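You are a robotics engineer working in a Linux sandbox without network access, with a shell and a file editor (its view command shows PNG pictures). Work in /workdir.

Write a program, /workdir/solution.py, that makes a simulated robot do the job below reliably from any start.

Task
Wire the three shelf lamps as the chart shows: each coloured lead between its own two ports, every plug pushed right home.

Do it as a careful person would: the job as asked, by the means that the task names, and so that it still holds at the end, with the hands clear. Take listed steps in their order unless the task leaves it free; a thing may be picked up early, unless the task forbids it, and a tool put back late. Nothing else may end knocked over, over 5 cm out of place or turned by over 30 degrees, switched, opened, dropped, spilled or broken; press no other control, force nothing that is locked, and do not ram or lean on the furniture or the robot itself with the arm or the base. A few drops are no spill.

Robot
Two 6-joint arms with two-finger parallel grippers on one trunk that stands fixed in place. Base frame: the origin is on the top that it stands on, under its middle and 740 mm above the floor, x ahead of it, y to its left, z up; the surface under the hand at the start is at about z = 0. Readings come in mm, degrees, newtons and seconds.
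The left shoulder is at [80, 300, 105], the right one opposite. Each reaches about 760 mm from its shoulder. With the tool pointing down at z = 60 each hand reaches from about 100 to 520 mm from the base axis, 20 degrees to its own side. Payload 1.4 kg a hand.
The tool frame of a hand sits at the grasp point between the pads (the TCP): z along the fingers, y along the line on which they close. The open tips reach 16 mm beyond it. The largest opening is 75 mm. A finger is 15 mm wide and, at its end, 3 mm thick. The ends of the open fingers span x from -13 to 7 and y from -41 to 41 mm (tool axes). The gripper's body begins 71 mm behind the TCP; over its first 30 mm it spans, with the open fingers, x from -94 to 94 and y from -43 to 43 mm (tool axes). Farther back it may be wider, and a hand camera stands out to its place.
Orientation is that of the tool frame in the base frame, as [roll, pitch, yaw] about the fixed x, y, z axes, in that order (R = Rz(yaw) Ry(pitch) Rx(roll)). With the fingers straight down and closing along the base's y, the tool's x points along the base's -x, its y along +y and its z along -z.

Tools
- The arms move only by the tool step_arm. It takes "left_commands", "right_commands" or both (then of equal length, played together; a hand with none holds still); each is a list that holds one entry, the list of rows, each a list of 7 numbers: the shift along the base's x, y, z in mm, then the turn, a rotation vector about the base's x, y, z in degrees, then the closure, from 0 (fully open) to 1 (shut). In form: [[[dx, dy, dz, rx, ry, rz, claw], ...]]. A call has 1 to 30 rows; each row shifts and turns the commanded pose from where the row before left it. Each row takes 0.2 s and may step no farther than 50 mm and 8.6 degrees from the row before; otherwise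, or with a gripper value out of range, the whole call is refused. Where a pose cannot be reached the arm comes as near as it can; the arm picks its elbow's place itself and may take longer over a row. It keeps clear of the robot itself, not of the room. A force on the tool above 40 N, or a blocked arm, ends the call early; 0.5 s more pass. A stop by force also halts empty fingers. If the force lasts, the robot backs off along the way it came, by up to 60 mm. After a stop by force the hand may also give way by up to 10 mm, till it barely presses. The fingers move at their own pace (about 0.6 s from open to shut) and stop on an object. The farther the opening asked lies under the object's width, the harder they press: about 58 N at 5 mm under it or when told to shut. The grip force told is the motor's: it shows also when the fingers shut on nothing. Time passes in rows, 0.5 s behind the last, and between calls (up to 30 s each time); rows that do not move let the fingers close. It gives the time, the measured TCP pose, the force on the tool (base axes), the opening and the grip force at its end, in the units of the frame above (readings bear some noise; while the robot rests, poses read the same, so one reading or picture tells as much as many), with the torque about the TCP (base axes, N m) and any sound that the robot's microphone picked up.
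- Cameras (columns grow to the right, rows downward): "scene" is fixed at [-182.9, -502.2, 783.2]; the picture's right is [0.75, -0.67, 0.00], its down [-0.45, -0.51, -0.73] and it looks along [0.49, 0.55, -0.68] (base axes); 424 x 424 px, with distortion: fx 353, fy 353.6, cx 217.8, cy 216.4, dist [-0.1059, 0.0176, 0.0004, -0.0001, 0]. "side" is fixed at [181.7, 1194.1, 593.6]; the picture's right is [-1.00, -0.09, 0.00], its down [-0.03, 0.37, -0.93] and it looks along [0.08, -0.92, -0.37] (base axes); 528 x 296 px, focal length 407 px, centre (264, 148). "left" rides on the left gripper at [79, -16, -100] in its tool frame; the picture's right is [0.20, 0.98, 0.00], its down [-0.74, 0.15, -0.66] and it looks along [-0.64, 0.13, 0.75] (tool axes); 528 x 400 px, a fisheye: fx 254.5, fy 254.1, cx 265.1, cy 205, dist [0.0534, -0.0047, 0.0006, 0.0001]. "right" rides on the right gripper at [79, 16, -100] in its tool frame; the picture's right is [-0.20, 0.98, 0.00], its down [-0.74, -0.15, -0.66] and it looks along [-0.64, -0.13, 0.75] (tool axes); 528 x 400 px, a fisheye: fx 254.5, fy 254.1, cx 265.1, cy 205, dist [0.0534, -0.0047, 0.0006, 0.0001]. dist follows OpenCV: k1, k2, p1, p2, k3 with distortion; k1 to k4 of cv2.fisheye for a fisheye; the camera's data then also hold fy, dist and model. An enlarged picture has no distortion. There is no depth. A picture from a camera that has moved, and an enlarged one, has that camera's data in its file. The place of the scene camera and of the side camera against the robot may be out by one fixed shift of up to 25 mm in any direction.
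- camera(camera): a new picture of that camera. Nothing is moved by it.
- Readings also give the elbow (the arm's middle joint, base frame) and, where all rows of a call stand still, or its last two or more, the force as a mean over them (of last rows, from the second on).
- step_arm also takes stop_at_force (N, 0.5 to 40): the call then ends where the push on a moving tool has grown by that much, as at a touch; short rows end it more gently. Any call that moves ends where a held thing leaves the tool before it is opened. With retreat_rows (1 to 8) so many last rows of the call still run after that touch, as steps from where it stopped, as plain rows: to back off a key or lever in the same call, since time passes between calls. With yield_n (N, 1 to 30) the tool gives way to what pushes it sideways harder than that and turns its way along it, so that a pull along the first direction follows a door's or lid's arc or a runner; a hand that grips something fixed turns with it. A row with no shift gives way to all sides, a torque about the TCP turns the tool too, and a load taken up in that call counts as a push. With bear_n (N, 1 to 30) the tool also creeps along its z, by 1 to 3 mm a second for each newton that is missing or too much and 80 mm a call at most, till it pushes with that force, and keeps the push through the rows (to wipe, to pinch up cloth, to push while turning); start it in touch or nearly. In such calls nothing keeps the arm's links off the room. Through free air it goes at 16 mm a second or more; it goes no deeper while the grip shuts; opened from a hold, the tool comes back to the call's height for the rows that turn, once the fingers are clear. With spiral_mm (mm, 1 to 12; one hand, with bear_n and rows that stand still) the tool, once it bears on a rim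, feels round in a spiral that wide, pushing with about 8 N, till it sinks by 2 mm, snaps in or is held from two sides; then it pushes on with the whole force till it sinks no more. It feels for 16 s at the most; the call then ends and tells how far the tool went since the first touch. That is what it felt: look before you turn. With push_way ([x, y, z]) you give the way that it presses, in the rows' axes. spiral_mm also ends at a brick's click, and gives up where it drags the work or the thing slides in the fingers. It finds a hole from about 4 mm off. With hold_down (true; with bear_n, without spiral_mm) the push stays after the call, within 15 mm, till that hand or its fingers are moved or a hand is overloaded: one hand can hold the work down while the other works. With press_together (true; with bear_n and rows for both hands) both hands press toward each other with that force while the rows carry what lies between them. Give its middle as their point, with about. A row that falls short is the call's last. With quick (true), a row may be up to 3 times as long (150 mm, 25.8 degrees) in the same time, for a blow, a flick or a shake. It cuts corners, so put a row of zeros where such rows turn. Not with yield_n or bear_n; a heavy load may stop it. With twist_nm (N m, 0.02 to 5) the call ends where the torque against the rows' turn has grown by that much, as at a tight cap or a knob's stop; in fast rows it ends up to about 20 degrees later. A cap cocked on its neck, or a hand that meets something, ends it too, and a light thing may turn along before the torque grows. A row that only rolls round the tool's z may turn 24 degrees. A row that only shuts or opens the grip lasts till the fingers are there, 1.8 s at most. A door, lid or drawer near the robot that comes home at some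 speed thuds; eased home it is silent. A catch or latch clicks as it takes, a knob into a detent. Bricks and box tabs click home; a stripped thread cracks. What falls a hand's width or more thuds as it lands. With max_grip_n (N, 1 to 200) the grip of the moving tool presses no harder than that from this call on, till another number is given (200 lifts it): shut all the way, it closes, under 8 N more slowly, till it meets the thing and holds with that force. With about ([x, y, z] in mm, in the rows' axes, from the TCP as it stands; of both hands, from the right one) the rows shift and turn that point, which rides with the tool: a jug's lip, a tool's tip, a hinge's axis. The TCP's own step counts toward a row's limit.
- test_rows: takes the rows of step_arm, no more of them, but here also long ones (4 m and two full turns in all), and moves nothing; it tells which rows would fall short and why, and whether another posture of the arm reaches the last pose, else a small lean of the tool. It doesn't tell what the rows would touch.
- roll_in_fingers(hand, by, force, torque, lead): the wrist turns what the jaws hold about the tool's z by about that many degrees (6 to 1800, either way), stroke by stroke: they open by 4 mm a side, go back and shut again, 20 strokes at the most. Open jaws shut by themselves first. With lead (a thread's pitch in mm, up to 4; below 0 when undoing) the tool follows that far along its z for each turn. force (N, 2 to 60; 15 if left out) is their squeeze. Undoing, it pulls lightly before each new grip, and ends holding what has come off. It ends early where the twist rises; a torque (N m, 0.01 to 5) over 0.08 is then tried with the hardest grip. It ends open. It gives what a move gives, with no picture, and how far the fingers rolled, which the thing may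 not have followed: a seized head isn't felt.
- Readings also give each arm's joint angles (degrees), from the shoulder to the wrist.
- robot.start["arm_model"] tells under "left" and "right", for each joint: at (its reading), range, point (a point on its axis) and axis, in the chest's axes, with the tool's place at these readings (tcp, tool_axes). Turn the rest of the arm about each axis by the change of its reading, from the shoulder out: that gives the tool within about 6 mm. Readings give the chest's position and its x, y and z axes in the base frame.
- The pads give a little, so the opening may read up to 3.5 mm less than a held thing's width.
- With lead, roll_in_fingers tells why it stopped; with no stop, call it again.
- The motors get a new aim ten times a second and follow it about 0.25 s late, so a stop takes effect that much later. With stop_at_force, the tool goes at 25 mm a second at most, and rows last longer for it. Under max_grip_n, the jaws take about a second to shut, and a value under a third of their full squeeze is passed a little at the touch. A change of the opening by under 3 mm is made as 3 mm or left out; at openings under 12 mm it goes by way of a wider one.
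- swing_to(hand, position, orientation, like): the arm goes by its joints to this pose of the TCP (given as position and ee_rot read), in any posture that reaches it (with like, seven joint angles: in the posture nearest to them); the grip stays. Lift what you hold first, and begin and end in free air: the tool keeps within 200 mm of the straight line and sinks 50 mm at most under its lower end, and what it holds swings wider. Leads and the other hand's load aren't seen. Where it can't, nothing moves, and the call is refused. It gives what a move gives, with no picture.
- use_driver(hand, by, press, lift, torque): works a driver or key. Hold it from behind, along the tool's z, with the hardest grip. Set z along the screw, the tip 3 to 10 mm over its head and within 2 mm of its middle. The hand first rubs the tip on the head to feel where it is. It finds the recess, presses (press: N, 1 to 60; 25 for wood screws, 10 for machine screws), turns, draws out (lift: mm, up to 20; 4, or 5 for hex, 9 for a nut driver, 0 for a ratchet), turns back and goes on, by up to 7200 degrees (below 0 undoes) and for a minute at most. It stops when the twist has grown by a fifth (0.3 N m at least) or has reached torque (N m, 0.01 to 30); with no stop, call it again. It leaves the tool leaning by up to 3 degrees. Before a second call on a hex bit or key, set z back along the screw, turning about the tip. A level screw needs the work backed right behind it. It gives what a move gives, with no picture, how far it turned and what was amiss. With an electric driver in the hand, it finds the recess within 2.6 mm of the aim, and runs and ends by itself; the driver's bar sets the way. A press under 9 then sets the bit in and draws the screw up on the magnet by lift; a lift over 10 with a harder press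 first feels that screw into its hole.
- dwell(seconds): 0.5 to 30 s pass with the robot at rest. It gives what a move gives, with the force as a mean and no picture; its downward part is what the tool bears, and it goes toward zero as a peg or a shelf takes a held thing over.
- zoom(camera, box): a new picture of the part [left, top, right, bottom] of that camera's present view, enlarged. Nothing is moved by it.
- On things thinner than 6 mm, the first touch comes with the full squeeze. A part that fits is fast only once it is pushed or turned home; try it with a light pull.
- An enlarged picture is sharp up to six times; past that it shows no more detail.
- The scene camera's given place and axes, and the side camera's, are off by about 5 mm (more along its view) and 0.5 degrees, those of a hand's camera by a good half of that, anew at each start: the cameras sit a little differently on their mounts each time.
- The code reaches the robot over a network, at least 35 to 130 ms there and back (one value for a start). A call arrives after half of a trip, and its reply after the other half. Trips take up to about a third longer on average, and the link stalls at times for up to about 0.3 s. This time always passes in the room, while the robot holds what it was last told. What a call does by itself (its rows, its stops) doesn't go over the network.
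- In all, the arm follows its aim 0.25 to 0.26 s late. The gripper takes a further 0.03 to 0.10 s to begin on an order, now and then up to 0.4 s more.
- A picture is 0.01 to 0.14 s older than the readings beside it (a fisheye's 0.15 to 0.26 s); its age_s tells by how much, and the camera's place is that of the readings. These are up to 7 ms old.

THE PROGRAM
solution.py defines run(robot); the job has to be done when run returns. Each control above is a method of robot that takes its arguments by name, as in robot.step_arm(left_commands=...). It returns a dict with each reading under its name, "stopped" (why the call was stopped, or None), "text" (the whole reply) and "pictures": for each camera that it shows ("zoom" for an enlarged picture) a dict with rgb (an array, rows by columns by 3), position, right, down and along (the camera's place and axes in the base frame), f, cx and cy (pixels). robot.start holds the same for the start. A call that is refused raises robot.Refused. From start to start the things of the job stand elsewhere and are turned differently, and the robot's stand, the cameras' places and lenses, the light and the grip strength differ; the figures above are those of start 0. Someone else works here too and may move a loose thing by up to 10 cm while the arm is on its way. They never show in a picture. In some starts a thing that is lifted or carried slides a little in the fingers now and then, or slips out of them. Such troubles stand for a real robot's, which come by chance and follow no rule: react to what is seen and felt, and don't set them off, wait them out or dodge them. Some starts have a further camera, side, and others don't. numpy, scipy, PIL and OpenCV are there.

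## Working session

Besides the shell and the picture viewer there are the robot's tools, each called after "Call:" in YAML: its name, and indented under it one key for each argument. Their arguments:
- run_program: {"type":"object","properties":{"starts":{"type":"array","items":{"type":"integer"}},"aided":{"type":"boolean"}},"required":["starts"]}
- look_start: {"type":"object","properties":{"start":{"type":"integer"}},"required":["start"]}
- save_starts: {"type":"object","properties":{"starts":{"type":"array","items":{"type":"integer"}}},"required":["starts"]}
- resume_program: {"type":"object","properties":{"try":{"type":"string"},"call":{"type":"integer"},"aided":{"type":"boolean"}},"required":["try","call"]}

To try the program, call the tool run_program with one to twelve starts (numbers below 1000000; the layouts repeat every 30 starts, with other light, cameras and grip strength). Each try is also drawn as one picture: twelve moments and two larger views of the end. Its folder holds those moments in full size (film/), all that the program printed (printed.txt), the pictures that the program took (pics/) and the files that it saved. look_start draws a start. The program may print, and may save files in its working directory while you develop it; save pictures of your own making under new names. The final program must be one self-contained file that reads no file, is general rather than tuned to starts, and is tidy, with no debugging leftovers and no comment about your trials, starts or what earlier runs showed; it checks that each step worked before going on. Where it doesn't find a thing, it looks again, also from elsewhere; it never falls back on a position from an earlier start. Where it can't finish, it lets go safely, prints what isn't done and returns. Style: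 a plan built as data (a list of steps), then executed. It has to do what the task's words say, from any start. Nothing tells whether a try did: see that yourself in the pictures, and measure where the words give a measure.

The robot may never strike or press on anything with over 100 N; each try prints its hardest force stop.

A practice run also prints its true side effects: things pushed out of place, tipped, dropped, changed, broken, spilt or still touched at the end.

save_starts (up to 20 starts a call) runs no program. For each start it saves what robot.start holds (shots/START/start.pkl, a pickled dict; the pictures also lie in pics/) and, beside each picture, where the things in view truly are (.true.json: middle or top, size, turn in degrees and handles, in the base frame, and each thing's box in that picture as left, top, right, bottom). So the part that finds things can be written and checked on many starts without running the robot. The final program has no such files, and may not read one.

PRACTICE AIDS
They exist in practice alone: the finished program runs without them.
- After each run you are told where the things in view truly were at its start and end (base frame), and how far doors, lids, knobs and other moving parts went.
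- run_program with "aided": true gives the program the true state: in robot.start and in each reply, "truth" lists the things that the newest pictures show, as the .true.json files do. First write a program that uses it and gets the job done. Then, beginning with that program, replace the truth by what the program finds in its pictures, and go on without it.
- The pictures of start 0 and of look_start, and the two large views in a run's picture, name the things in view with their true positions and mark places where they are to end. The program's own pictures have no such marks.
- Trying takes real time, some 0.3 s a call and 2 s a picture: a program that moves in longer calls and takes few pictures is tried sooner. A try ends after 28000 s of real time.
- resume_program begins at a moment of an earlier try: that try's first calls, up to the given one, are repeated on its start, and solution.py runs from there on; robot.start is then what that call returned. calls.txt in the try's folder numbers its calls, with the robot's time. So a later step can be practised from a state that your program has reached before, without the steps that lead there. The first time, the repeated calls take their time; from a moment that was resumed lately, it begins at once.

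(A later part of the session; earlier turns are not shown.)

```bash
cd /workdir; wc -l src/*.py; cat dev/mk.sh; cat dev/dbg.py; cat src/a_base.py src/b_board.py
```

```text
  174 src/a_base.py
  128 src/b_board.py
   56 src/c_hand.py
  172 src/d_plug.py
  216 src/e_arm.py
   63 src/f_room.py
  365 src/h_job.py
 1174 total
cd /workdir; cat src/[a-z]_*.py > dev/all.py
grep -v '#dbg$' dev/all.py > dev/S.py
if [ "$1" = final ]; then cp dev/S.py solution.py; elif [ "$1" = dbg ]; then cat dev/all.py dev/dbg.py $2 > solution.py; fi


import pickle, time as _time
np.set_printoptions(precision=1, suppress=True, linewidth=200)
_S = dict(n=0, t=0, calls=0, truth=None, log=open('log.txt', 'w'))
def note(*a):
    print(f"{_S['t']:5.0f} c{_S['calls']}", *a, file=_S['log'], flush=True)
    if str(a[0]).startswith('!!'): print(f"{_S['t']:.0f}", *a)
def keep(view, kind, arm, **more):
    _S['n'] += 1; name = f"{_S['n']:03d}{kind}"
    print(f"{_S['t']:5.0f} c{_S['calls']}", '    pic', name, file=_S['log'], flush=True)
    pickle.dump(dict(rgb=view.rgb.astype(np.uint8), f=view.focal[0], fy=view.focal[1], cx=view.centre[0] + .5, cy=view.centre[1] + .5,
                     model='fisheye' if view.fisheye is not None else None, dist=view.fisheye, frame=view.frame, hidden=view.hidden > .5,
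                     mount=arm.mount, side=arm.side, gap=arm.opening, held=arm.held, joints=arm.joints, truth=_S['truth'], **more), open(name + '.pkl', 'wb'))
def trace(arm, L):
    _S['t'] = L['time']
    extra = [l for l in L['text'].split('\n') if not l.startswith(('right_', 'chest', 'left_', 'time')) and 'joints allow' not in l]
    F = L[arm.side + '_contact_force']
    if extra or np.linalg.norm(F) > 14: note('    ~', arm.side[0], arm.tool()[:3, 3], 'F', F, extra or '')
class _Spy:
    def __init__(s, r): s.r = r; s.start = r.start; s.Refused = r.Refused
    def __getattr__(s, k):
        def f(**a):
            _S['calls'] += 1; L = getattr(s.r, k)(**a)
            if L.get('truth'): _S['truth'] = L['truth']
            return L
        return f
_run = run
def run(robot): _run(_Spy(robot))
"""Wire the three shelf lamps as the chart shows.

Units are mm, degrees and newtons. Poses are 4 x 4 matrices in the board's frame: the origin lies
on the table under the splitter's IN port, x points into the boxes, y to the left and z up.
"""
from collections import namedtuple

import cv2
import numpy as np
from scipy.spatial.transform import Rotation

X, Y, Z = np.eye(3)


class Trouble(Exception):
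    """A step did not work out."""


class Stopped(Trouble):
    """A move ended before its last row."""

    def __init__(self, why, text):
        super().__init__(why)
        self.text = text


# ---------------------------------------------------------------- geometry

def unit(v):
    return v / (np.linalg.norm(v, axis=-1, keepdims=True) + 1e-12)


def turn(vector):
    return cv2.Rodrigues(np.radians(np.asarray(vector, float)))[0]


def turn_of(matrix):
    return Rotation.from_matrix(matrix).as_rotvec(degrees=True)


def pose(place=(0, 0, 0), axes=np.eye(3)):
    result = np.eye(4)
    result[:3, :3], result[:3, 3] = axes, place
    return result


def inverse(frame):
    return pose(-frame[:3, 3] @ frame[:3, :3], frame[:3, :3].T)


def carry(frame, points):
    return np.asarray(points, float) @ frame[:3, :3].T + frame[:3, 3]


def twist(step):
    """The pose that a shift and a rotation vector, six numbers in all, stand for."""
    return pose(step[:3], turn(step[3:]))


def twist_of(frame):
    return np.r_[frame[:3, 3], turn_of(frame[:3, :3])]


def shifted(frame, by):
    return pose(frame[:3, 3] + by, frame[:3, :3])


def blend(a, b, share):
    axes = turn(share * turn_of(b[:3, :3] @ a[:3, :3].T)) @ a[:3, :3]
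    return pose(a[:3, 3] + share * (b[:3, 3] - a[:3, 3]), axes)


def squared_up(axes):
    u, _, v = np.linalg.svd(axes)
    return u @ v


def heading_of(frame):
    return np.degrees(np.arctan2(frame[1, 0], frame[0, 0]))


def wrapped(angle):
    return (angle + 180) % 360 - 180


def solve(errors, x, spread, outlier=None, rounds=4):
    """Least squares with a prior of zero mean on x. Gives x and its information matrix."""
    x, prior = np.array(x, float), np.diag(1 / np.square(spread, dtype=float))
    for _ in range(rounds):
        e = errors(x)
        slope = np.stack([(errors(x + step) - e) / 1e-3 for step in np.eye(len(x)) * 1e-3], 1)
        weight = np.ones(len(e)) if outlier is None else 1 / (1 + (e / outlier) ** 2)
        information = slope.T @ (slope * weight[:, None]) + prior
        x -= np.linalg.solve(information, slope.T @ (weight * e) + prior @ x)
    return x, information


# ---------------------------------------------------------------- pictures

class View:
    """A picture with its lens. `frame` is the camera's pose: x right, y down, z along the view."""

    def __init__(self, picture, frame=None):
        self.rgb = picture["rgb"].astype(np.float32)
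        self.focal = np.array([picture["f"], picture.get("fy", picture["f"])])
        self.centre = np.array([picture["cx"], picture["cy"]]) - 0.5
        self.fisheye = picture["dist"] if picture.get("model") == "fisheye" else None
        self.size = np.array(self.rgb.shape[1::-1])
        self.frame = frame
        self.grey = cv2.GaussianBlur(self.rgb.mean(2), (0, 0), 0.5)
        self.root = cv2.GaussianBlur(np.sqrt(self.rgb + 4), (0, 0), 0.8)
        self.hidden = np.zeros(self.rgb.shape[:2], np.float32)
        if self.fisheye is not None:
            columns, rows = np.meshgrid(*map(np.arange, self.size))
            self.hidden[np.hypot(columns - self.centre[0], rows - self.centre[1]) > 256] = 1

    def project(self, points, frame=None):
        frame = self.frame if frame is None else frame
        ray = (points - frame[:3, 3]) @ frame[:3, :3]
        if self.fisheye is None:
            flat = ray[..., :2] / np.maximum(ray[..., 2:], 1e-3)
        else:
            out = np.hypot(ray[..., 0], ray[..., 1]) + 1e-9
            angle = np.arctan2(out, ray[..., 2])
            angle = angle * np.polyval([*self.fisheye[::-1], 1], angle ** 2)
            flat = ray[..., :2] * (angle / out)[..., None]
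        return flat * self.focal + self.centre

    def sample(self, image, pixels, outside=None):
        grid = np.clip(pixels, -9, 9999).astype(np.float32).reshape(-1, pixels.shape[-2], 2)
        border = cv2.BORDER_REPLICATE if outside is None else cv2.BORDER_CONSTANT
        values = cv2.remap(image, grid, None, cv2.INTER_LINEAR, borderMode=border,
                           borderValue=outside or 0)
        return values.reshape(pixels.shape[:-1] + image.shape[2:])

    def shows(self, pixels):
        return self.sample(self.hidden, pixels, outside=1) < 0.01

    def scale(self, points, frame=None):
        """Pixels to a millimetre at these points."""
        frame = self.frame if frame is None else frame
        ray = points - frame[:3, 3]
        depth = ray @ frame[:3, 2] if self.fisheye is None else np.linalg.norm(ray, axis=-1)
        return self.focal[0] / np.maximum(depth, 10)

    def normals(self, points, along, outward, frame=None):
        """The pixels of outline points and the outline's outward directions in the picture."""
        pixels = self.project(points, frame)
        across = unit(self.project(points + 0.1 * along, frame) - pixels)[:, ::-1] * [1, -1]
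        side = ((self.project(points + 0.1 * outward, frame) - pixels) * across).sum(1)
        return pixels, across * np.sign(side)[:, None]

    def edges(self, image, pixels, across, reach):
        """The nearest strong edges along these directions, and their strengths.

        In a grey image only rises count, in a colour image any change.
        """
        steps = np.arange(-np.ceil(reach) - 1.5, np.ceil(reach) + 1.6, 0.5)
        lines = pixels[:, None] + steps[:, None] * across[:, None]
        along = (across[:, ::-1] * [1, -1])[:, None]
        profile = sum(self.sample(image, lines + k * along) for k in (-1.5, -0.5, 0.5, 1.5)) / 4
        rise, steps = profile[:, 2:] - profile[:, :-2], steps[1:-1]
        rise = np.linalg.norm(rise, axis=2) if rise.ndim == 3 else rise
        peak = (rise[:, 1:-1] >= rise[:, :-2]) & (rise[:, 1:-1] >= rise[:, 2:])
        best = (peak * rise[:, 1:-1] * np.exp(-0.5 * (steps[1:-1] / reach) ** 2)).argmax(1)
        each = np.arange(len(best))
        before, at, after = (rise[each, best + k] for k in range(3))
        offset = steps[best + 1] + 0.5 * summit(before, at, after)
        return pixels + offset[:, None] * across, at * peak[each, best]


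def summit(before, at, after):
    """Where the parabola through three evenly spaced values peaks."""
    return np.clip(0.5 * (before - after) / (before - 2 * at + after - 1e-9), -1, 1)


# ---------------------------------------------------------------- the board

PORT_Z = 34.0
PORTS = {"power out": 335, "dimmer in": 242, "dimmer out": 198, "brass lamp": 100, "splitter in": 0,
         "splitter 1": -40, "splitter 2": -80, "splitter 3": -120, "white lamp": -225,
         "green lamp": -340}
BOXES = [((0, y - half, 11.2), (62, y + half, 62), 4.3) for y, half in
         ((335, 37.2), (220, 47.5), (100, 27.5), (-60, 85), (-225, 27.5), (-340, 27.5))]
PLANK = ((0.4, -400, 0), (70, 390, 11.6), 1.0)
Fix = namedtuple("Fix", "frame information share ports")


def port_place(port):
    return np.array([0, PORTS[port], PORT_Z])


def board_edges(spacing=4):
    """Points on the rounded edges of the boxes: core point, direction, side, radius, box."""
    rows = []
    for index, (low, high, radius) in enumerate(BOXES + [PLANK]):
        middle, half = np.add(low, high) / 2, np.subtract(high, low) / 2 - radius
        for axis, along in enumerate(np.eye(3)):
            count = max(1, int(2 * half[axis] / spacing))
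            for signs in ((1, 1), (1, -1), (-1, 1), (-1, -1)):
                side = np.insert(signs, axis, 0)
                for share in (2 * np.arange(count) + 1) / count - 1:
                    rows.append([*middle + half * (side + 0.94 * share * along), *along, *side, radius, index])
    return np.array(rows)


BOARD_EDGES = board_edges()


def board_outline(eye):
    """The outline of the board from this place: points, their directions, outward directions."""
    core, along, side, radius, owner = np.split(BOARD_EDGES, [3, 6, 9, 10], axis=1)
    outward = unit(np.cross(along, core - eye))
    outward *= np.sign((outward * side).sum(1, keepdims=True))
    points = core + radius * outward
    seen = (outward * side > -1e-9).all(1)
    for index, (low, high, _) in enumerate(BOXES + [PLANK]):
        a, b = ((np.add(corner, inset) - eye) / (points - eye + 1e-9) for corner, inset in ((low, .8), (high, -.8)))
        enter, leave = np.minimum(a, b).max(1), np.maximum(a, b).min(1)
        seen &= (enter >= leave) | (enter >= 1) | (owner[:, 0] == index)
    return points[seen], along[seen], outward[seen]


def find_hole(view, frame, place, reach):
    """The pixel of the port's hole within this many mm of its expected place, or None."""
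    pitch, rim = 0.25, 22
    half = int(reach / pitch) + rim
    y, z = np.meshgrid(*[np.arange(-half, half + 1) * pitch] * 2)
    patch = view.sample(view.grey, view.project(place + np.stack([0 * y, y, z], -1), frame))
    radius = np.hypot(*np.meshgrid(*[np.arange(-rim, rim + 1) * pitch] * 2)).astype(np.float32)
    disc = np.clip((radius - 3.0) / 0.8, -0.5, 0.5)
    ring = np.exp(-0.5 * ((radius - 3.3) / 0.45) ** 2) - np.float32(0.3) * (radius < 2.8)
    score = np.maximum(*(cv2.matchTemplate(patch, form, cv2.TM_CCOEFF_NORMED) for form in (disc, ring)))
    _, best, _, (a, b) = cv2.minMaxLoc(score)
    if best < 0.7 or min(a, b) == 0 or max(a, b) == len(score) - 1:
        return None
    offset = np.array([a + summit(*score[b, a - 1:a + 2]), b + summit(*score[b - 1:b + 2, a])])
    return view.project(place + np.r_[0, (offset + rim - half) * pitch], frame)


def fit_board(view, guess, empty, reaches=(8, 5, 3, 2), spread=(4, 4, 4, 1, 1, 1)):
    """The camera's pose from the board's outline and the holes of the empty ports."""
    x, information, share, holes = np.zeros(6), None, 0, {}
    for reach in reaches:
        frame = guess @ twist(x)
        points, along, outward = board_outline(frame[:3, 3])
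        pixels, across = view.normals(points, along, outward, frame)
        keep = view.shows(pixels + 3 * across) & view.shows(pixels - 3 * across)
        keep &= view.scale(points, frame) > 0.6
        if keep.sum() < 30:
            return None
        points, across = points[keep], across[keep]
        found, strength = view.edges(view.root, pixels[keep], across, reach)
        weight = (strength > 0.3) / 1.2
        holes = {}
        for port in empty:
            place = port_place(port)
            scale = view.scale(place, frame)
            if scale > 0.9 and view.shows(view.project(place + 3.5 * np.array([Y, -Y, Z, -Z]), frame)).all():
                hole = find_hole(view, frame, place, max(1.5, reach / scale))
                if hole is not None:
                    holes[port] = hole
        places = np.reshape([port_place(port) for port in holes], (-1, 3))
        centres = np.reshape(list(holes.values()), (-1, 2))

        def errors(step):
            trial = guess @ twist(step)
            outline = ((view.project(points, trial) - found) * across).sum(1) * weight
            return np.r_[outline, np.tile((view.project(places, trial) - centres).ravel(), 12)]

        x, information = solve(errors, x, spread, outlier=reach / 5)
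        share = np.mean((np.abs(errors(x)[:len(points)]) < 0.8) & (weight > 0))
    return Fix(guess @ twist(x), information, share, list(holes))


def search_board(view):
    """The camera's pose when the board may stand anywhere along the table."""
    blurred = cv2.GaussianBlur(view.root, (0, 0), 1.5)
    gx, gy = (cv2.Sobel(blurred, cv2.CV_32F, *order) / 8 for order in ((1, 0), (0, 1)))
    tensor = np.dstack([(gx * gx - gy * gy).sum(2), 2 * (gx * gy).sum(2)])
    tensor /= np.linalg.norm(tensor, axis=2, keepdims=True) + 0.15 ** 2
    tensor[view.hidden > 0] = 0
    guesses = []
    for y in np.arange(-260, 261, 5):
        points, along, outward = board_outline(view.frame[:3, 3] + Y * y)
        near = view.scale(points - Y * y) > 0.6
        points, along, outward = points[near], along[near], outward[near]
        steps = np.arange(-60, 61, 3)
        for yaw in np.arange(-10, 11, 2) if near.sum() > 30 else ():
            frame = pose(view.frame[:3, 3] + Y * y, turn(Z * yaw) @ view.frame[:3, :3])
            _, across = view.normals(points, along, outward, frame)
            doubled = np.stack([across[:, 0] ** 2 - across[:, 1] ** 2, 2 * across.prod(1)], 1)
            seen = view.sample(tensor, view.project(points - steps[:, None, None] * X, frame), outside=0)
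            scores = (seen * doubled).sum((1, 2))
            guesses.append((scores.max(), shifted(frame, X * steps[scores.argmax()])))
    frames = []
    for _, frame in sorted(guesses, key=lambda guess: -guess[0]):
        if len(frames) < 10 and all(np.abs(twist_of(inverse(other) @ frame) / [15, 15, 15, 4, 4, 4]).max() > 1
                                    for other in frames):
            frames.append(frame)
    fixes = [fit_board(view, frame, PORTS, (12, 8, 6, 4, 3, 2), (10, 10, 10, 3, 3, 3)) for frame in frames]
    return max(filter(None, fixes), key=lambda fix: fix.share + 0.1 * len(fix.ports), default=None)
```

```bash
cd /workdir; cat src/c_hand.py src/d_plug.py
```

```text
# ---------------------------------------------------------------- the hand

FINGER_OUTLINE = np.array([(-52.4, 0, -47.3), (-6.3, 0, 15.9), (5.9, 0, 15.7), (6.1, 2.7, 15.8),
                           (6.2, 7.6, -11.7), (6.4, 20.4, -42.5)])
FINGER_PARTS = [[(6, 0, 16), (6, 2.7, 16), (-6.3, 0, 16), (-6.3, 2.7, 16), (6, 0, -12), (6, 7.6, -12), (-27, 0, -12)],
                [(6, 0, -12), (6, 7.6, -12), (-27, 0, -12), (6.5, 22, -43), (7, 23, -62), (7, 0, -62),
                 (-60, 0, -56), (-30, 19, -50)]]
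PALM = [(8, -44, -56), (8, 44, -56), (-20, -44, -64), (-20, 44, -64), (14, -44, -84), (14, 44, -84)]


def camera_mount(side):
    sign = 1 if side == "left" else -1
    right, along = np.array([0.2032 * sign, 0.979, 0]), np.array([-0.643, 0.1335 * sign, 0.754])
    return pose((78.8, -16.4 * sign, -100.2), squared_up(np.column_stack([right, np.cross(along, right), along])))


def on_finger(points, gap, sign):
    return (np.array(points, float) + Y * gap / 2) * [1, sign, 1]


def hand_cover(view, mount, gap, margin):
    """The mask of the pixels that the hand itself takes up, widened by a margin in mm."""
    mask = np.zeros(view.hidden.shape, np.uint8)
    for corners in [on_finger(part, gap, sign) for part in FINGER_PARTS for sign in (1, -1)] + [np.array(PALM, float)]:
        shares = np.linspace(0, 1, 5)[:, None, None, None]
        points = (shares * corners[:, None] + (1 - shares) * corners).reshape(-1, 3)
        pixels = np.clip(view.project(points, mount), -5000, 5000).round().astype(np.int32)
        cv2.fillConvexPoly(mask, cv2.convexHull(pixels), 1)
    size = 2 * round(margin * view.focal[0] / 130) + 1
    return cv2.dilate(mask, cv2.getStructuringElement(cv2.MORPH_ELLIPSE, (size, size))).astype(np.float32)


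def fit_mount(view, mount):
    """The camera's pose on the hand from the outline of the open fingers, and the share that fits."""
    points, along, outward = [], [], []
    for sign in (1, -1):
        corners = on_finger(FINGER_OUTLINE, 75, sign)
        for k, (first, last, count) in enumerate(((.3, .95, 12), (.2, .8, 4), (.3, .7, 6), (.1, .85, 10), (.1, .7, 8))):
            for share in np.linspace(first, last, count):
                points.append(corners[k] + share * (corners[k + 1] - corners[k]))
                along.append(unit(corners[k + 1] - corners[k]))
                outward.append(Z if k == 2 else Y * sign * (1 if k > 2 else -1))
    points, along, outward = map(np.array, (points, along, outward))
    x, zoom = np.zeros(6), view.focal[0] / 254
    for reach in (14, 10, 6, 4, 2):
        pixels, across = view.normals(points, along, outward, mount @ twist(x))
        found, strength = view.edges(view.grey, pixels, across, reach * zoom)
        weight = ((strength > 2) & view.shows(pixels)) / (0.4 * zoom)

        def errors(step):
            return ((view.project(points, mount @ twist(step)) - found) * across).sum(1) * weight

        x, _ = solve(errors, x, (3, 3, 4, 0.25, 0.25, 0.25), outlier=reach / 2)
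    return mount @ twist(x), np.mean((np.abs(errors(x)) < 2) & (weight > 0))


# ---------------------------------------------------------------- the plugs
# A plug's frame lies in the middle of its body's front face, with x toward the tip.

BODY, RADIUS, BARREL, SLEEVE = 26.0, 6.4, 10.0, 10.0
AXIS_Z = 6.5
HUES = {"red": (8, 22), "orange": (-49, 17), "yellow": (-88, 19), "blue": (135, 30)}     # against the table
COLOURS = [*HUES, "black"]
Plug = namedtuple("Plug", "colour frame score")


def lying(place, heading):
    return pose((place[0], place[1], AXIS_Z), turn(Z * heading))


def middle_of(frame):
    return carry(frame, -X * BODY / 2)


def crosses(eye, points, back, front, radius):
    """Whether the rays from the eye through these points meet a cylinder on the plug's axis."""
    rays = points - eye
    slope = rays[:, 1:] / np.where(np.abs(rays[:, :1]) < 1e-6, 1e-6, rays[:, :1])
    x = np.clip(eye[0] - slope @ eye[1:] / (slope ** 2).sum(1), back, front)
    return np.linalg.norm(eye[1:] + (x - eye[0])[:, None] * slope, axis=1) < radius


def plug_outline(eye):
    """The outline of body and sleeve from this place in the plug's frame, as in board_outline."""
    sideways = unit(np.cross(X, eye))
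    toward = np.cross(sideways, X)
    x = np.r_[np.linspace(-1.5, 2 - BODY, 10), -BODY - np.linspace(2, 9, 5)][:, None]
    radius = np.interp(-x, (BODY - 1, BODY, BODY + SLEEVE), (RADIUS, 4.0, 2.8))
    tilt = np.minimum(radius / (eye @ toward), 0.99)
    angles = np.radians(np.arange(0, 360, 12))[:, None]
    radial = np.cos(angles) * sideways + np.sin(angles) * toward
    parts = []
    for sign, end, rounding in ((1, 0, 0.4), (-1, -BODY, 1.0)):
        outward = sign * sideways * np.sqrt(1 - tilt ** 2) + toward * tilt
        parts.append(np.hstack([X * x + radius * outward, X + 0 * x, outward]))
        core, along = X * (end - sign * rounding) + radial * (RADIUS - rounding), np.cross(X, radial)
        outward = unit(np.cross(along, core - eye))
        outward *= np.sign((outward * (radial + sign * X)).sum(1, keepdims=True))
        on_rim = np.minimum((outward * radial).sum(1), sign * outward[:, 0]) >= 0
        parts.append(np.hstack([core + rounding * outward, along, outward])[on_rim])
    points, along, outward = np.split(np.vstack(parts), 3, axis=1)
    clear = ~np.any([crosses(eye, points + 0.8 * outward, *part) for part in (
        (0.3 - BODY, -0.3, RADIUS), (-BODY - SLEEVE, -BODY, 3.4), (-BODY - 30, -BODY - SLEEVE, 3), (0, BARREL, 3))], 0)
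    return points[clear], along[clear], outward[clear]


def tints(rgb):
    """Redness and blueness against green, and brightness, all as logarithms."""
    red, green, blue = np.moveaxis(np.log(rgb + 3), -1, 0)
    return np.stack([1.5 * (red - green), blue - green, green], -1)


def ramp(values, none, full):
    return np.clip((values - none) / (full - none), 0, 1).astype(np.float32)


def table_grid(view, z, pitch):
    """The places in front of the board that the picture shows well enough, and their pixels."""
    eye = view.frame[:3, 3]
    x, y = np.meshgrid(np.arange(-420, -5, pitch), eye[1] + np.arange(-400, 400, pitch))
    places = np.stack([x, y, 0 * x + z], -1)
    pixels = view.project(places)
    good = view.shows(pixels) & (np.abs(y) < 630) & (view.scale(places) > 0.6) & (unit(eye - places)[..., 2] > 0.2)
    return places[good], pixels[good]


def colour_maps(view, table):
    """For each colour of lead, how far every pixel may be of it, and how far it surely is.

    The two differ for black, which is hard to tell from its shadow.
    """
    tint = tints(cv2.GaussianBlur(view.rgb, (0, 0), 0.8)) - table
    strength, hue = np.hypot(tint[..., 0], tint[..., 1]), np.degrees(np.arctan2(tint[..., 1], tint[..., 0]))
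    maps = {colour: np.dstack([ramp(strength, 0.3, 0.6) * ramp(np.abs(wrapped(hue - middle)), width + 5, width - 5)] * 2)
            for colour, (middle, width) in HUES.items()}
    coolness = cv2.GaussianBlur(tint @ np.array([-0.56, 0.83, 0]), (0, 0), 1.0)
    size = 2 * int(12 * view.focal[0] / max(100, 1.2 * view.frame[2, 3])) + 1
    darkness = cv2.morphologyEx(tint[..., 2], cv2.MORPH_BLACKHAT, np.ones((size, size), np.uint8))
    cool = ramp(coolness, 0, 0.1)
    dark = ramp(strength, 0.75, 0.55) * ramp(darkness + 0.25 * cool * ramp(darkness, 0.2, 0.5), 0.55, 0.9)
    maps["black"] = np.dstack([dark * (0.85 + 0.15 * cool), dark * (0.3 + 0.7 * cool)])
    return maps


def table_tint(view):
    _, pixels = table_grid(view, 0, 6)
    tint = tints(view.rgb[tuple(pixels.round().astype(int).T[::-1])])
    return np.median(tint[tint[:, 2] >= np.median(tint[:, 2])], 0)


def likeness(view, image, frame, shifts):
    """How well a plug in this frame, moved by each of these shifts, fills its outline in a colour map."""
    eye = carry(inverse(frame), view.frame[:3, 3])
    points, _, outward = plug_outline(eye)
    tail, nose = X * np.linspace(-BODY - 3, -BODY - 16, 8)[:, None], X * np.linspace(3, 16, 8)[:, None]
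    tail, nose = (line[~crosses(eye, line, -BODY, 0, RADIUS + 1)] for line in (tail, nose))
    probes = np.vstack([points - 1.8 * outward, tail, points + 2.2 * outward, nose])
    inside = np.arange(len(probes)) < len(points) + len(tail)
    pixels = view.project(carry(frame, probes) + shifts[:, None])
    values, seen = view.sample(image, pixels), view.shows(pixels)
    means = [(values[..., k] * seen)[:, part].sum(1) / np.maximum(seen[:, part].sum(1), 0.8 * part.sum())
             for k, part in enumerate((inside, ~inside))]
    return means[0] - means[1]


def find_plugs(view, maps, colours):
    """The plugs of these colours that lie on the table in this picture."""
    places, pixels = table_grid(view, AXIS_Z, 2)
    rows, columns = pixels.round().astype(int).T[::-1]
    found = []
    for colour in colours:
        mask = (cv2.GaussianBlur(maps[colour][..., 0], (0, 0), 1.0) > 0.4).astype(np.uint8)
        depth = cv2.distanceTransform(mask, cv2.DIST_L2, 5)[rows, columns] / view.scale(places)
        left = np.flatnonzero((depth > 3.6) & (depth < 12))
        for _ in range(12):
            if not len(left):
                break
            seed = places[left[np.abs(depth[left] - 6.5).argmin()]]
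            near = np.linalg.norm(places[left] - seed, axis=1) < 24
            shifts, left = places[left[near]] - seed, left[~near]
            trials = []
            for heading in range(0, 360, 10):
                frame = lying(seed, heading) @ pose(X * BODY / 2)
                scores = likeness(view, maps[colour], frame, shifts)
                trials.append((scores.max(), shifted(frame, shifts[scores.argmax()])))
            score, frame = max(trials, key=lambda trial: trial[0])
            whole = carry(frame, [(BARREL, 0, 0), (-BODY - SLEEVE - 6, 0, 0), (-BODY / 2, 0, 0)])
            if score > 0.55 and view.shows(view.project(whole)).all():
                better, _ = fit_plug(view, frame, colour, (2, 2, 0.01, 0.01, 0.01, 5), (1.5, 1.5, 1))
                refit = likeness(view, maps[colour], better, np.zeros((1, 3)))[0]
                found.append(Plug(colour, better if refit > score - 0.08 else frame, max(score, refit)))
    plugs = []
    for plug in sorted(found, key=lambda plug: -plug.score):
        if all(np.linalg.norm(middle_of(plug.frame) - middle_of(other.frame)) > (20 if other.colour == plug.colour else 9)
               for other in plugs):
            plugs.append(plug)
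    return plugs


def fit_plug(view, guess, colour, spread, reaches=(4, 2.5, 1.5, 1, 0.6)):
    """The plug's frame from its outline, and the share of the outline that fits."""
    x, share = np.zeros(6), 0
    image = tints(cv2.GaussianBlur(view.rgb, (0, 0), 0.5 + view.scale(guess[:3, 3]) / 8))
    for reach in reaches:
        plug = guess @ twist(x)
        camera = inverse(plug) @ view.frame
        scale = view.scale(plug[:3, 3])
        inner = view.project(np.array([(along, side, 0) for along in np.linspace(-5, 5 - BODY, 6)
                                       for side in (-3, 0, 3)]), camera)
        points, along, outward = plug_outline(camera[:3, 3])
        pixels, across = view.normals(points, along, outward, camera)
        keep = view.shows(pixels)
        if keep.sum() < 8 or view.shows(inner).sum() < 3:
            return plug, 0
        own = np.median(view.sample(image, inner)[view.shows(inner)], 0)
        unlike = np.linalg.norm((image - own) * [1, 1, 0.6 if colour == "black" else 0.1], axis=2).astype(np.float32)
        points, across = points[keep], across[keep]
        found, strength = view.edges(unlike, pixels[keep], across, max(1.5, reach * scale))
        weight = (strength > 0.02) / (0.15 * scale + 0.3)

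        def errors(step):
            return ((view.project(points, inverse(guess @ twist(step)) @ view.frame) - found) * across).sum(1) * weight

        x, _ = solve(errors, x, spread, outlier=1 + reach)
        share = np.mean((np.abs(errors(x)) < 2) & (weight > 0))
    return guess @ twist(x), share
```

```bash
cd /workdir; cat src/e_arm.py src/f_room.py
```

```text
# ---------------------------------------------------------------- the arms

FRICTION = np.array([0.4, 1.0, 1.0, 1.15, 0.85, 0.9])           # degrees that a joint trails its aim
STIFFNESS = np.radians([80, 80, 80, 10, 10, 10]) * 1000         # N mm to a degree
TURNING = [0, 1, 3, 4, 5, 6]
DOWN = np.diag([-1.0, 1.0, -1.0])


def leaning(place, heading, lean):
    """The tool's pose with the fingers pointing down, and forward along this heading by the lean."""
    return pose(place, turn(Z * heading) @ turn(-Y * lean) @ DOWN)


class Chain:
    """The kinematics of one arm in the robot's base frame."""

    def __init__(self, model, chest):
        self.rest = np.array(model["at"])[TURNING]
        self.low, self.high = np.array(model["range"])[TURNING].T
        self.points = np.array(model["point"])[TURNING] + chest
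        self.axes = unit(np.array(model["axis"])[TURNING])
        self.tool = pose(np.add(model["tcp"], chest), squared_up(np.transpose(model["tool_axes"])))

    def links(self, joints):
        """The tool's pose, and a point on each joint's axis with that axis."""
        frame, pivots, axes = np.eye(4), [], []
        for axis, point, angle in zip(self.axes, self.points, joints - self.rest):
            pivots.append(carry(frame, point))
            axes.append(frame[:3, :3] @ axis)
            swing = turn(axis * angle)
            frame = frame @ pose(point - swing @ point, swing)
        return frame @ self.tool, np.array(pivots), np.array(axes)

    def forward(self, joints):
        return self.links(joints)[0]

    def slopes(self, joints, point=(0, 0, 0)):
        """The tool's pose, and how a point of it shifts and turns with each joint."""
        tool, pivots, axes = self.links(joints)
        return tool, np.vstack([np.radians(np.cross(axes, carry(tool, point) - pivots)).T, axes.T])

    def inverse(self, goal, joints=None):
        if joints is None:
            out = carry(goal, -166 * Z) - self.points[0]
            bearing = np.degrees(np.arctan2(out[1], out[0]))
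            joints = np.array([-bearing, 15, 100, 50, 90, wrapped(heading_of(goal @ pose(axes=turn(Z * 90))) - 90 - bearing)])
        for _ in range(25):
            tool, slopes = self.slopes(joints)
            error = np.r_[goal[:3, 3] - tool[:3, 3], turn_of(goal[:3, :3] @ tool[:3, :3].T)]
            if np.abs(error).max() < 0.005:
                return joints
            step = np.linalg.lstsq(slopes, error, rcond=1e-4)[0]
            joints = joints + step * min(1, 20 / np.abs(step).max())
        return None

    def margin(self, joints):
        """Degrees left to the nearest limit, or to the stretched elbow."""
        return -np.inf if joints is None else min((joints - self.low).min(), (self.high - joints).min(), joints[2] - 25)


class Arm:
    """One arm with its camera. It learns from its pictures of the board where it truly is."""

    def __init__(self, robot, side):
        self.robot, self.side = robot, side
        self.chain = Chain(robot.start["arm_model"][side], robot.start["chest position"])
        self.read(robot.start)
        self.aim, self.bias = self.chain.forward(self.joints), np.zeros(6)
        self.gap, self.held = 75.0, None
        self.mount = camera_mount(side)
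        self.stand, self.errors, self.fixes = np.eye(4), np.zeros(18), []
        self.local, self.local_joints = np.zeros(6), self.joints

    def read(self, reply):
        self.reply = reply  #dbg
        told = np.array(reply[self.side + "_joint angles"])[TURNING]
        axes = Rotation.from_euler("xyz", reply[self.side + "_ee_rot"], degrees=True).as_matrix()
        joints = self.chain.inverse(pose(reply[self.side + "_position"], axes), told)
        self.joints = told if joints is None else joints
        self.opening = reply[self.side + "_finger_gap"]

    # ---- where the tool truly is

    def base(self, errors=None):
        errors = self.errors if errors is None else errors
        return pose((*errors[:2], 0), turn(Z * errors[2])) @ self.stand

    def modelled(self, joints, errors):
        """The tool's pose with the base's place, joint offsets, sag and a last twist put right."""
        sag = np.r_[0, errors[9:12], 0, 0] * (joints - self.chain.rest) / 100
        return self.base(errors) @ self.chain.forward(joints + errors[3:9] + sag) @ twist(errors[12:])

    def tool(self, joints=None):
        joints = self.joints if joints is None else joints
        fade = np.exp(-0.5 * np.sum(((joints - self.local_joints) / 20) ** 2))
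        return self.modelled(joints, self.errors) @ twist(fade * self.local)

    def joints_for(self, goal, near=None):
        """The joint readings at which the tool truly has this pose, or None if it is out of reach."""
        back = inverse(self.base())
        joints = self.chain.inverse(back @ goal) if near is None else near
        for _ in range(3):
            if joints is not None:
                joints = self.chain.inverse(back @ goal @ inverse(back @ self.tool(joints)) @ self.chain.forward(joints), joints)
        return joints if self.chain.margin(joints) > 3 else None

    def learn(self, fix):
        slack = np.diag(np.square([0.6, 0.6, 0.6, 0.2, 0.2, 0.2]))
        weight = np.linalg.cholesky(np.linalg.inv(np.linalg.inv(fix.information) + slack)).T
        self.fixes = self.fixes[:6] + self.fixes[6:][-20:] + [(self.joints, inverse(fix.frame), weight)]
        spread = [30, 30, 5] + [2] * 6 + [1.5] * 3 + [1.5] * 3 + [0.5] * 3

        def errors(x):
            return np.concatenate([w @ twist_of(seen @ self.modelled(joints, x) @ self.mount)
                                   for joints, seen, w in self.fixes])

        self.errors, _ = solve(errors, self.errors, spread, outlier=3, rounds=2 if len(self.fixes) > 4 else 6)
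        camera = self.modelled(self.joints, self.errors) @ self.mount
        step = np.linalg.solve(fix.information + np.linalg.inv(4 * slack),
                               fix.information @ twist_of(inverse(camera) @ fix.frame))
        self.local, self.local_joints = twist_of(self.mount @ twist(step) @ inverse(self.mount)), self.joints

    # ---- pictures

    def view(self, picture, margin=1.0):
        view = View(picture, self.tool() @ self.mount)
        gap = self.opening if self.held is None else 2 * RADIUS
        view.hidden = np.maximum(view.hidden, hand_cover(view, self.mount, gap, margin))
        return view

    def look(self):
        self.wide = self.view(self.robot.camera(camera=self.side)["pictures"][self.side])
        return self.wide

    def zoom(self, place, width):
        """An enlarged picture of this many millimetres around a place."""
        frame = self.tool() @ self.mount
        half = np.clip(self.wide.scale(place, frame) * width / 2, 40, 150)
        middle = np.clip(self.wide.project(place, frame), half, self.wide.size - half)
        box = [int(round(k)) for k in (*(middle - half), *(middle + half))]
        return self.view(self.robot.zoom(camera=self.side, box=box)["pictures"]["zoom"], 0.3)

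    # ---- moving

    def play(self, aims, gap=None):
        """Send the motors through these joint angles. Gives the robot's replies as text."""
        self.gap = self.gap if gap is None else gap
        claw = float(np.clip(1 - self.gap / 75, 0, 1))
        rows, aim = [], self.aim
        for goal in (self.chain.forward(joints + self.bias) for joints in aims):
            size = max(np.linalg.norm(goal[:3, 3] - aim[:3, 3]) / 45,
                       np.linalg.norm(turn_of(goal[:3, :3] @ aim[:3, :3].T)) / 8)
            for left in range(int(size) + 1, 0, -1):
                part = blend(aim, goal, 1 / left)
                shift = np.round(part[:3, 3] - aim[:3, 3], 1)
                swing = np.round(turn_of(part[:3, :3] @ aim[:3, :3].T), 1)
                aim = pose(aim[:3, 3] + shift, turn(swing) @ aim[:3, :3])
                rows.append(([*shift.tolist(), *swing.tolist(), claw], aim))
        text = ""
        for first in range(0, len(rows), 30):
            batch = rows[first:first + 30]
            reply = self.robot.step_arm(**{self.side + "_commands": [[row for row, _ in batch]]})
            self.read(reply)
            self.aim, text = batch[-1][1], text + reply["text"]
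            trace(self, reply)  #dbg
            if reply["stopped"] or "out of reach" in reply["text"]:
                self.aim, self.bias = self.chain.forward(self.joints), np.zeros(6)
                raise Stopped(f"the {self.side} arm did not get there: {reply['stopped'] or 'out of reach'}", text)
        return text

    def line(self, joints, goal, step):
        """Joint angles along a straight line of the tool from these angles on, or None."""
        start, path = self.tool(joints), [joints]
        size = max(np.linalg.norm(goal[:3, 3] - start[:3, 3]) / step,
                   np.linalg.norm(turn_of(goal[:3, :3] @ start[:3, :3].T)) / min(7, step / 3))
        for share in np.linspace(0, 1, int(size) + 2)[1:]:
            path.append(self.joints_for(blend(start, goal, share), path[-1]))
            if path[-1] is None:
                return None
        return path[1:]

    def led(self, path):
        """The aims for a path, each joint led ahead by its friction."""
        lead, aims = np.zeros(6), []
        for before, joints in zip([self.joints, *path], path):
            lead = np.clip(lead + 8 * (joints - before), -FRICTION, FRICTION)
            aims.append(joints + 0.8 * lead)
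        return aims

    def move(self, goal, step=30, gap=None):
        path = self.line(self.joints, goal, step)
        if path is None:
            raise Trouble(f"the {self.side} arm can't go that way")
        self.play(self.led(path) + path[-1:], gap)

    def settle(self, goal, within=1.2, tries=3):
        """Come to rest at a pose close by. Swinging the aims ever less leaves no friction standing."""
        joints = self.joints_for(goal, self.joints)
        if joints is None:
            raise Trouble(f"the {self.side} arm can't reach there")
        sizes = [*np.repeat([1.3, -1.15, 1.0, -0.85, 0.7, -0.5], 2), 0]
        for _ in range(tries):
            self.play([joints + size * FRICTION * [1, 1, -1, 1, 1, 1] for size in sizes])
            self.bias += 0.6 * np.clip(joints - self.joints, -2, 2)
            if np.linalg.norm(self.tool()[:3, 3] - goal[:3, 3]) < within:
                break

    def strain(self, joints, force):
        """How far the aims have to lead to press on the held plug with this force."""
        slopes = self.chain.slopes(joints, self.held[:3, 3])[1][:3]
        return slopes.T @ (force @ self.base()[:3, :3]) * np.degrees(1) / STIFFNESS

    def grip(self, gap):
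        self.play([self.joints] * 4, gap)


# ---------------------------------------------------------------- keeping clear

def spaced(corners, pitch):
    """Points along the lines between all of these corners."""
    corners = np.array(corners, float)
    return np.vstack([np.linspace(a, b, int(np.linalg.norm(b - a) / pitch) + 2)
                      for k, a in enumerate(corners) for b in corners[k + 1:]])


FINGER_SKIN = np.vstack([spaced(FINGER_PARTS[0], 7), spaced(FINGER_PARTS[1], 14),
                         spaced([(-52, 0, -47), (-52, 18, -50), (-94, 0, -66), (-94, 18, -66)], 10)])
HAND_SKIN = np.vstack([spaced([(x, y, z) for x in (-94, 20) for y in (-43, 43) for z in (-71, -101)], 16),
                       spaced([(x, y, z) for x in (60, 97) for y in (-38, 38) for z in (-88, -130)], 16),
                       spaced([(x, y, z) for x in (-35, 35) for y in (-35, 35) for z in (-101, -200)], 25)])
FIXTURES = [(low, high) for low, high, _ in BOXES + [PLANK]] + [
    ((15, 205, 62), (50, 235, 80)), ((85, -700, 0), (400, 700, 400))] + [
    ((12, PORTS[port] - 24, 62), (70, PORTS[port] + 24, 129)) for port in PORTS if "lamp" in port]


def clearance(arm, joints, gap, taken):
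    """How far the hand stays from the table, the board, the plugs in it and the robot's own feet."""
    tool, base = arm.tool(joints), arm.base()
    fingers = carry(tool, np.vstack([on_finger(FINGER_SKIN, gap, sign) for sign in (1, -1)]))
    hand = carry(tool, HAND_SKIN)
    points = np.vstack([fingers, hand])
    boxes = FIXTURES + [((-45, PORTS[port] - 7, 25), (0, PORTS[port] + 7, 41)) for port in taken]
    low, high = np.array(boxes).transpose(1, 0, 2)[:, :, None]
    room = np.linalg.norm(np.maximum(0, np.maximum(low - points, points - high)), axis=2).min()
    feet = carry(base, [(60, 300, 0), (60, -300, 0), (0, 0, 0)])[:, None, :2]
    wrist = carry(base, arm.chain.links(joints)[1][3:5])
    sides = min(points[:, 1].min(), wrist[:, 1].min() - 40) - (PLANK[0][1] - 190)
    return min(room, sides, hand[:, 2].min() - 15, fingers[:, 2].min() + 10,
               np.linalg.norm(points[:, :2] - feet, axis=2).min() - 70)


def stance(arm, tool, gap, taken, room=4):
    """The joint angles for this pose of the tool if it is within reach and clear, else None."""
    joints = arm.joints_for(tool)
    return joints if joints is not None and clearance(arm, joints, gap, taken) > room else None


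def route(arm, goal, taken, height=75):
    """A clear way for the tool to a pose: up, across and down."""
    start, end = arm.tool(), arm.joints_for(goal)
    if end is None:
        raise Trouble(f"the {arm.side} arm can't reach there")
    gap = max(arm.gap, arm.opening)
    needed = min(8, *(clearance(arm, joints, gap, taken) - 1.5 for joints in (arm.joints, end)))
    for rise, back in ((0, 0), (0, 40), (30, 0), (30, 60), (60, 30), (-30, 0), (0, 100)):
        first, last = (shifted(tool, [min(0, -30 - back - tool[0, 3]) * (back > 0), 0, max(0, height + rise - tool[2, 3])])
                       for tool in (start, goal))
        up, over = arm.line(arm.joints, first, 20), arm.joints_for(last, end)
        down = None if up is None or over is None else arm.line(over, goal, 20)
        if down is None:
            continue
        steps = int(max(np.abs(over - up[-1]).max() / 5, np.linalg.norm(first[:3, 3] - last[:3, 3]) / 35)) + 2
        for across in (arm.line(up[-1], last, 35), list(np.linspace(up[-1], over, steps)[1:])):
            if across is not None and np.abs(across[-1] - over).max() < 1 and all(
                    clearance(arm, joints, gap, taken) > needed for joints in up + across + down):
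                return up + across + down
    raise Trouble(f"the {arm.side} arm has no clear way")
```

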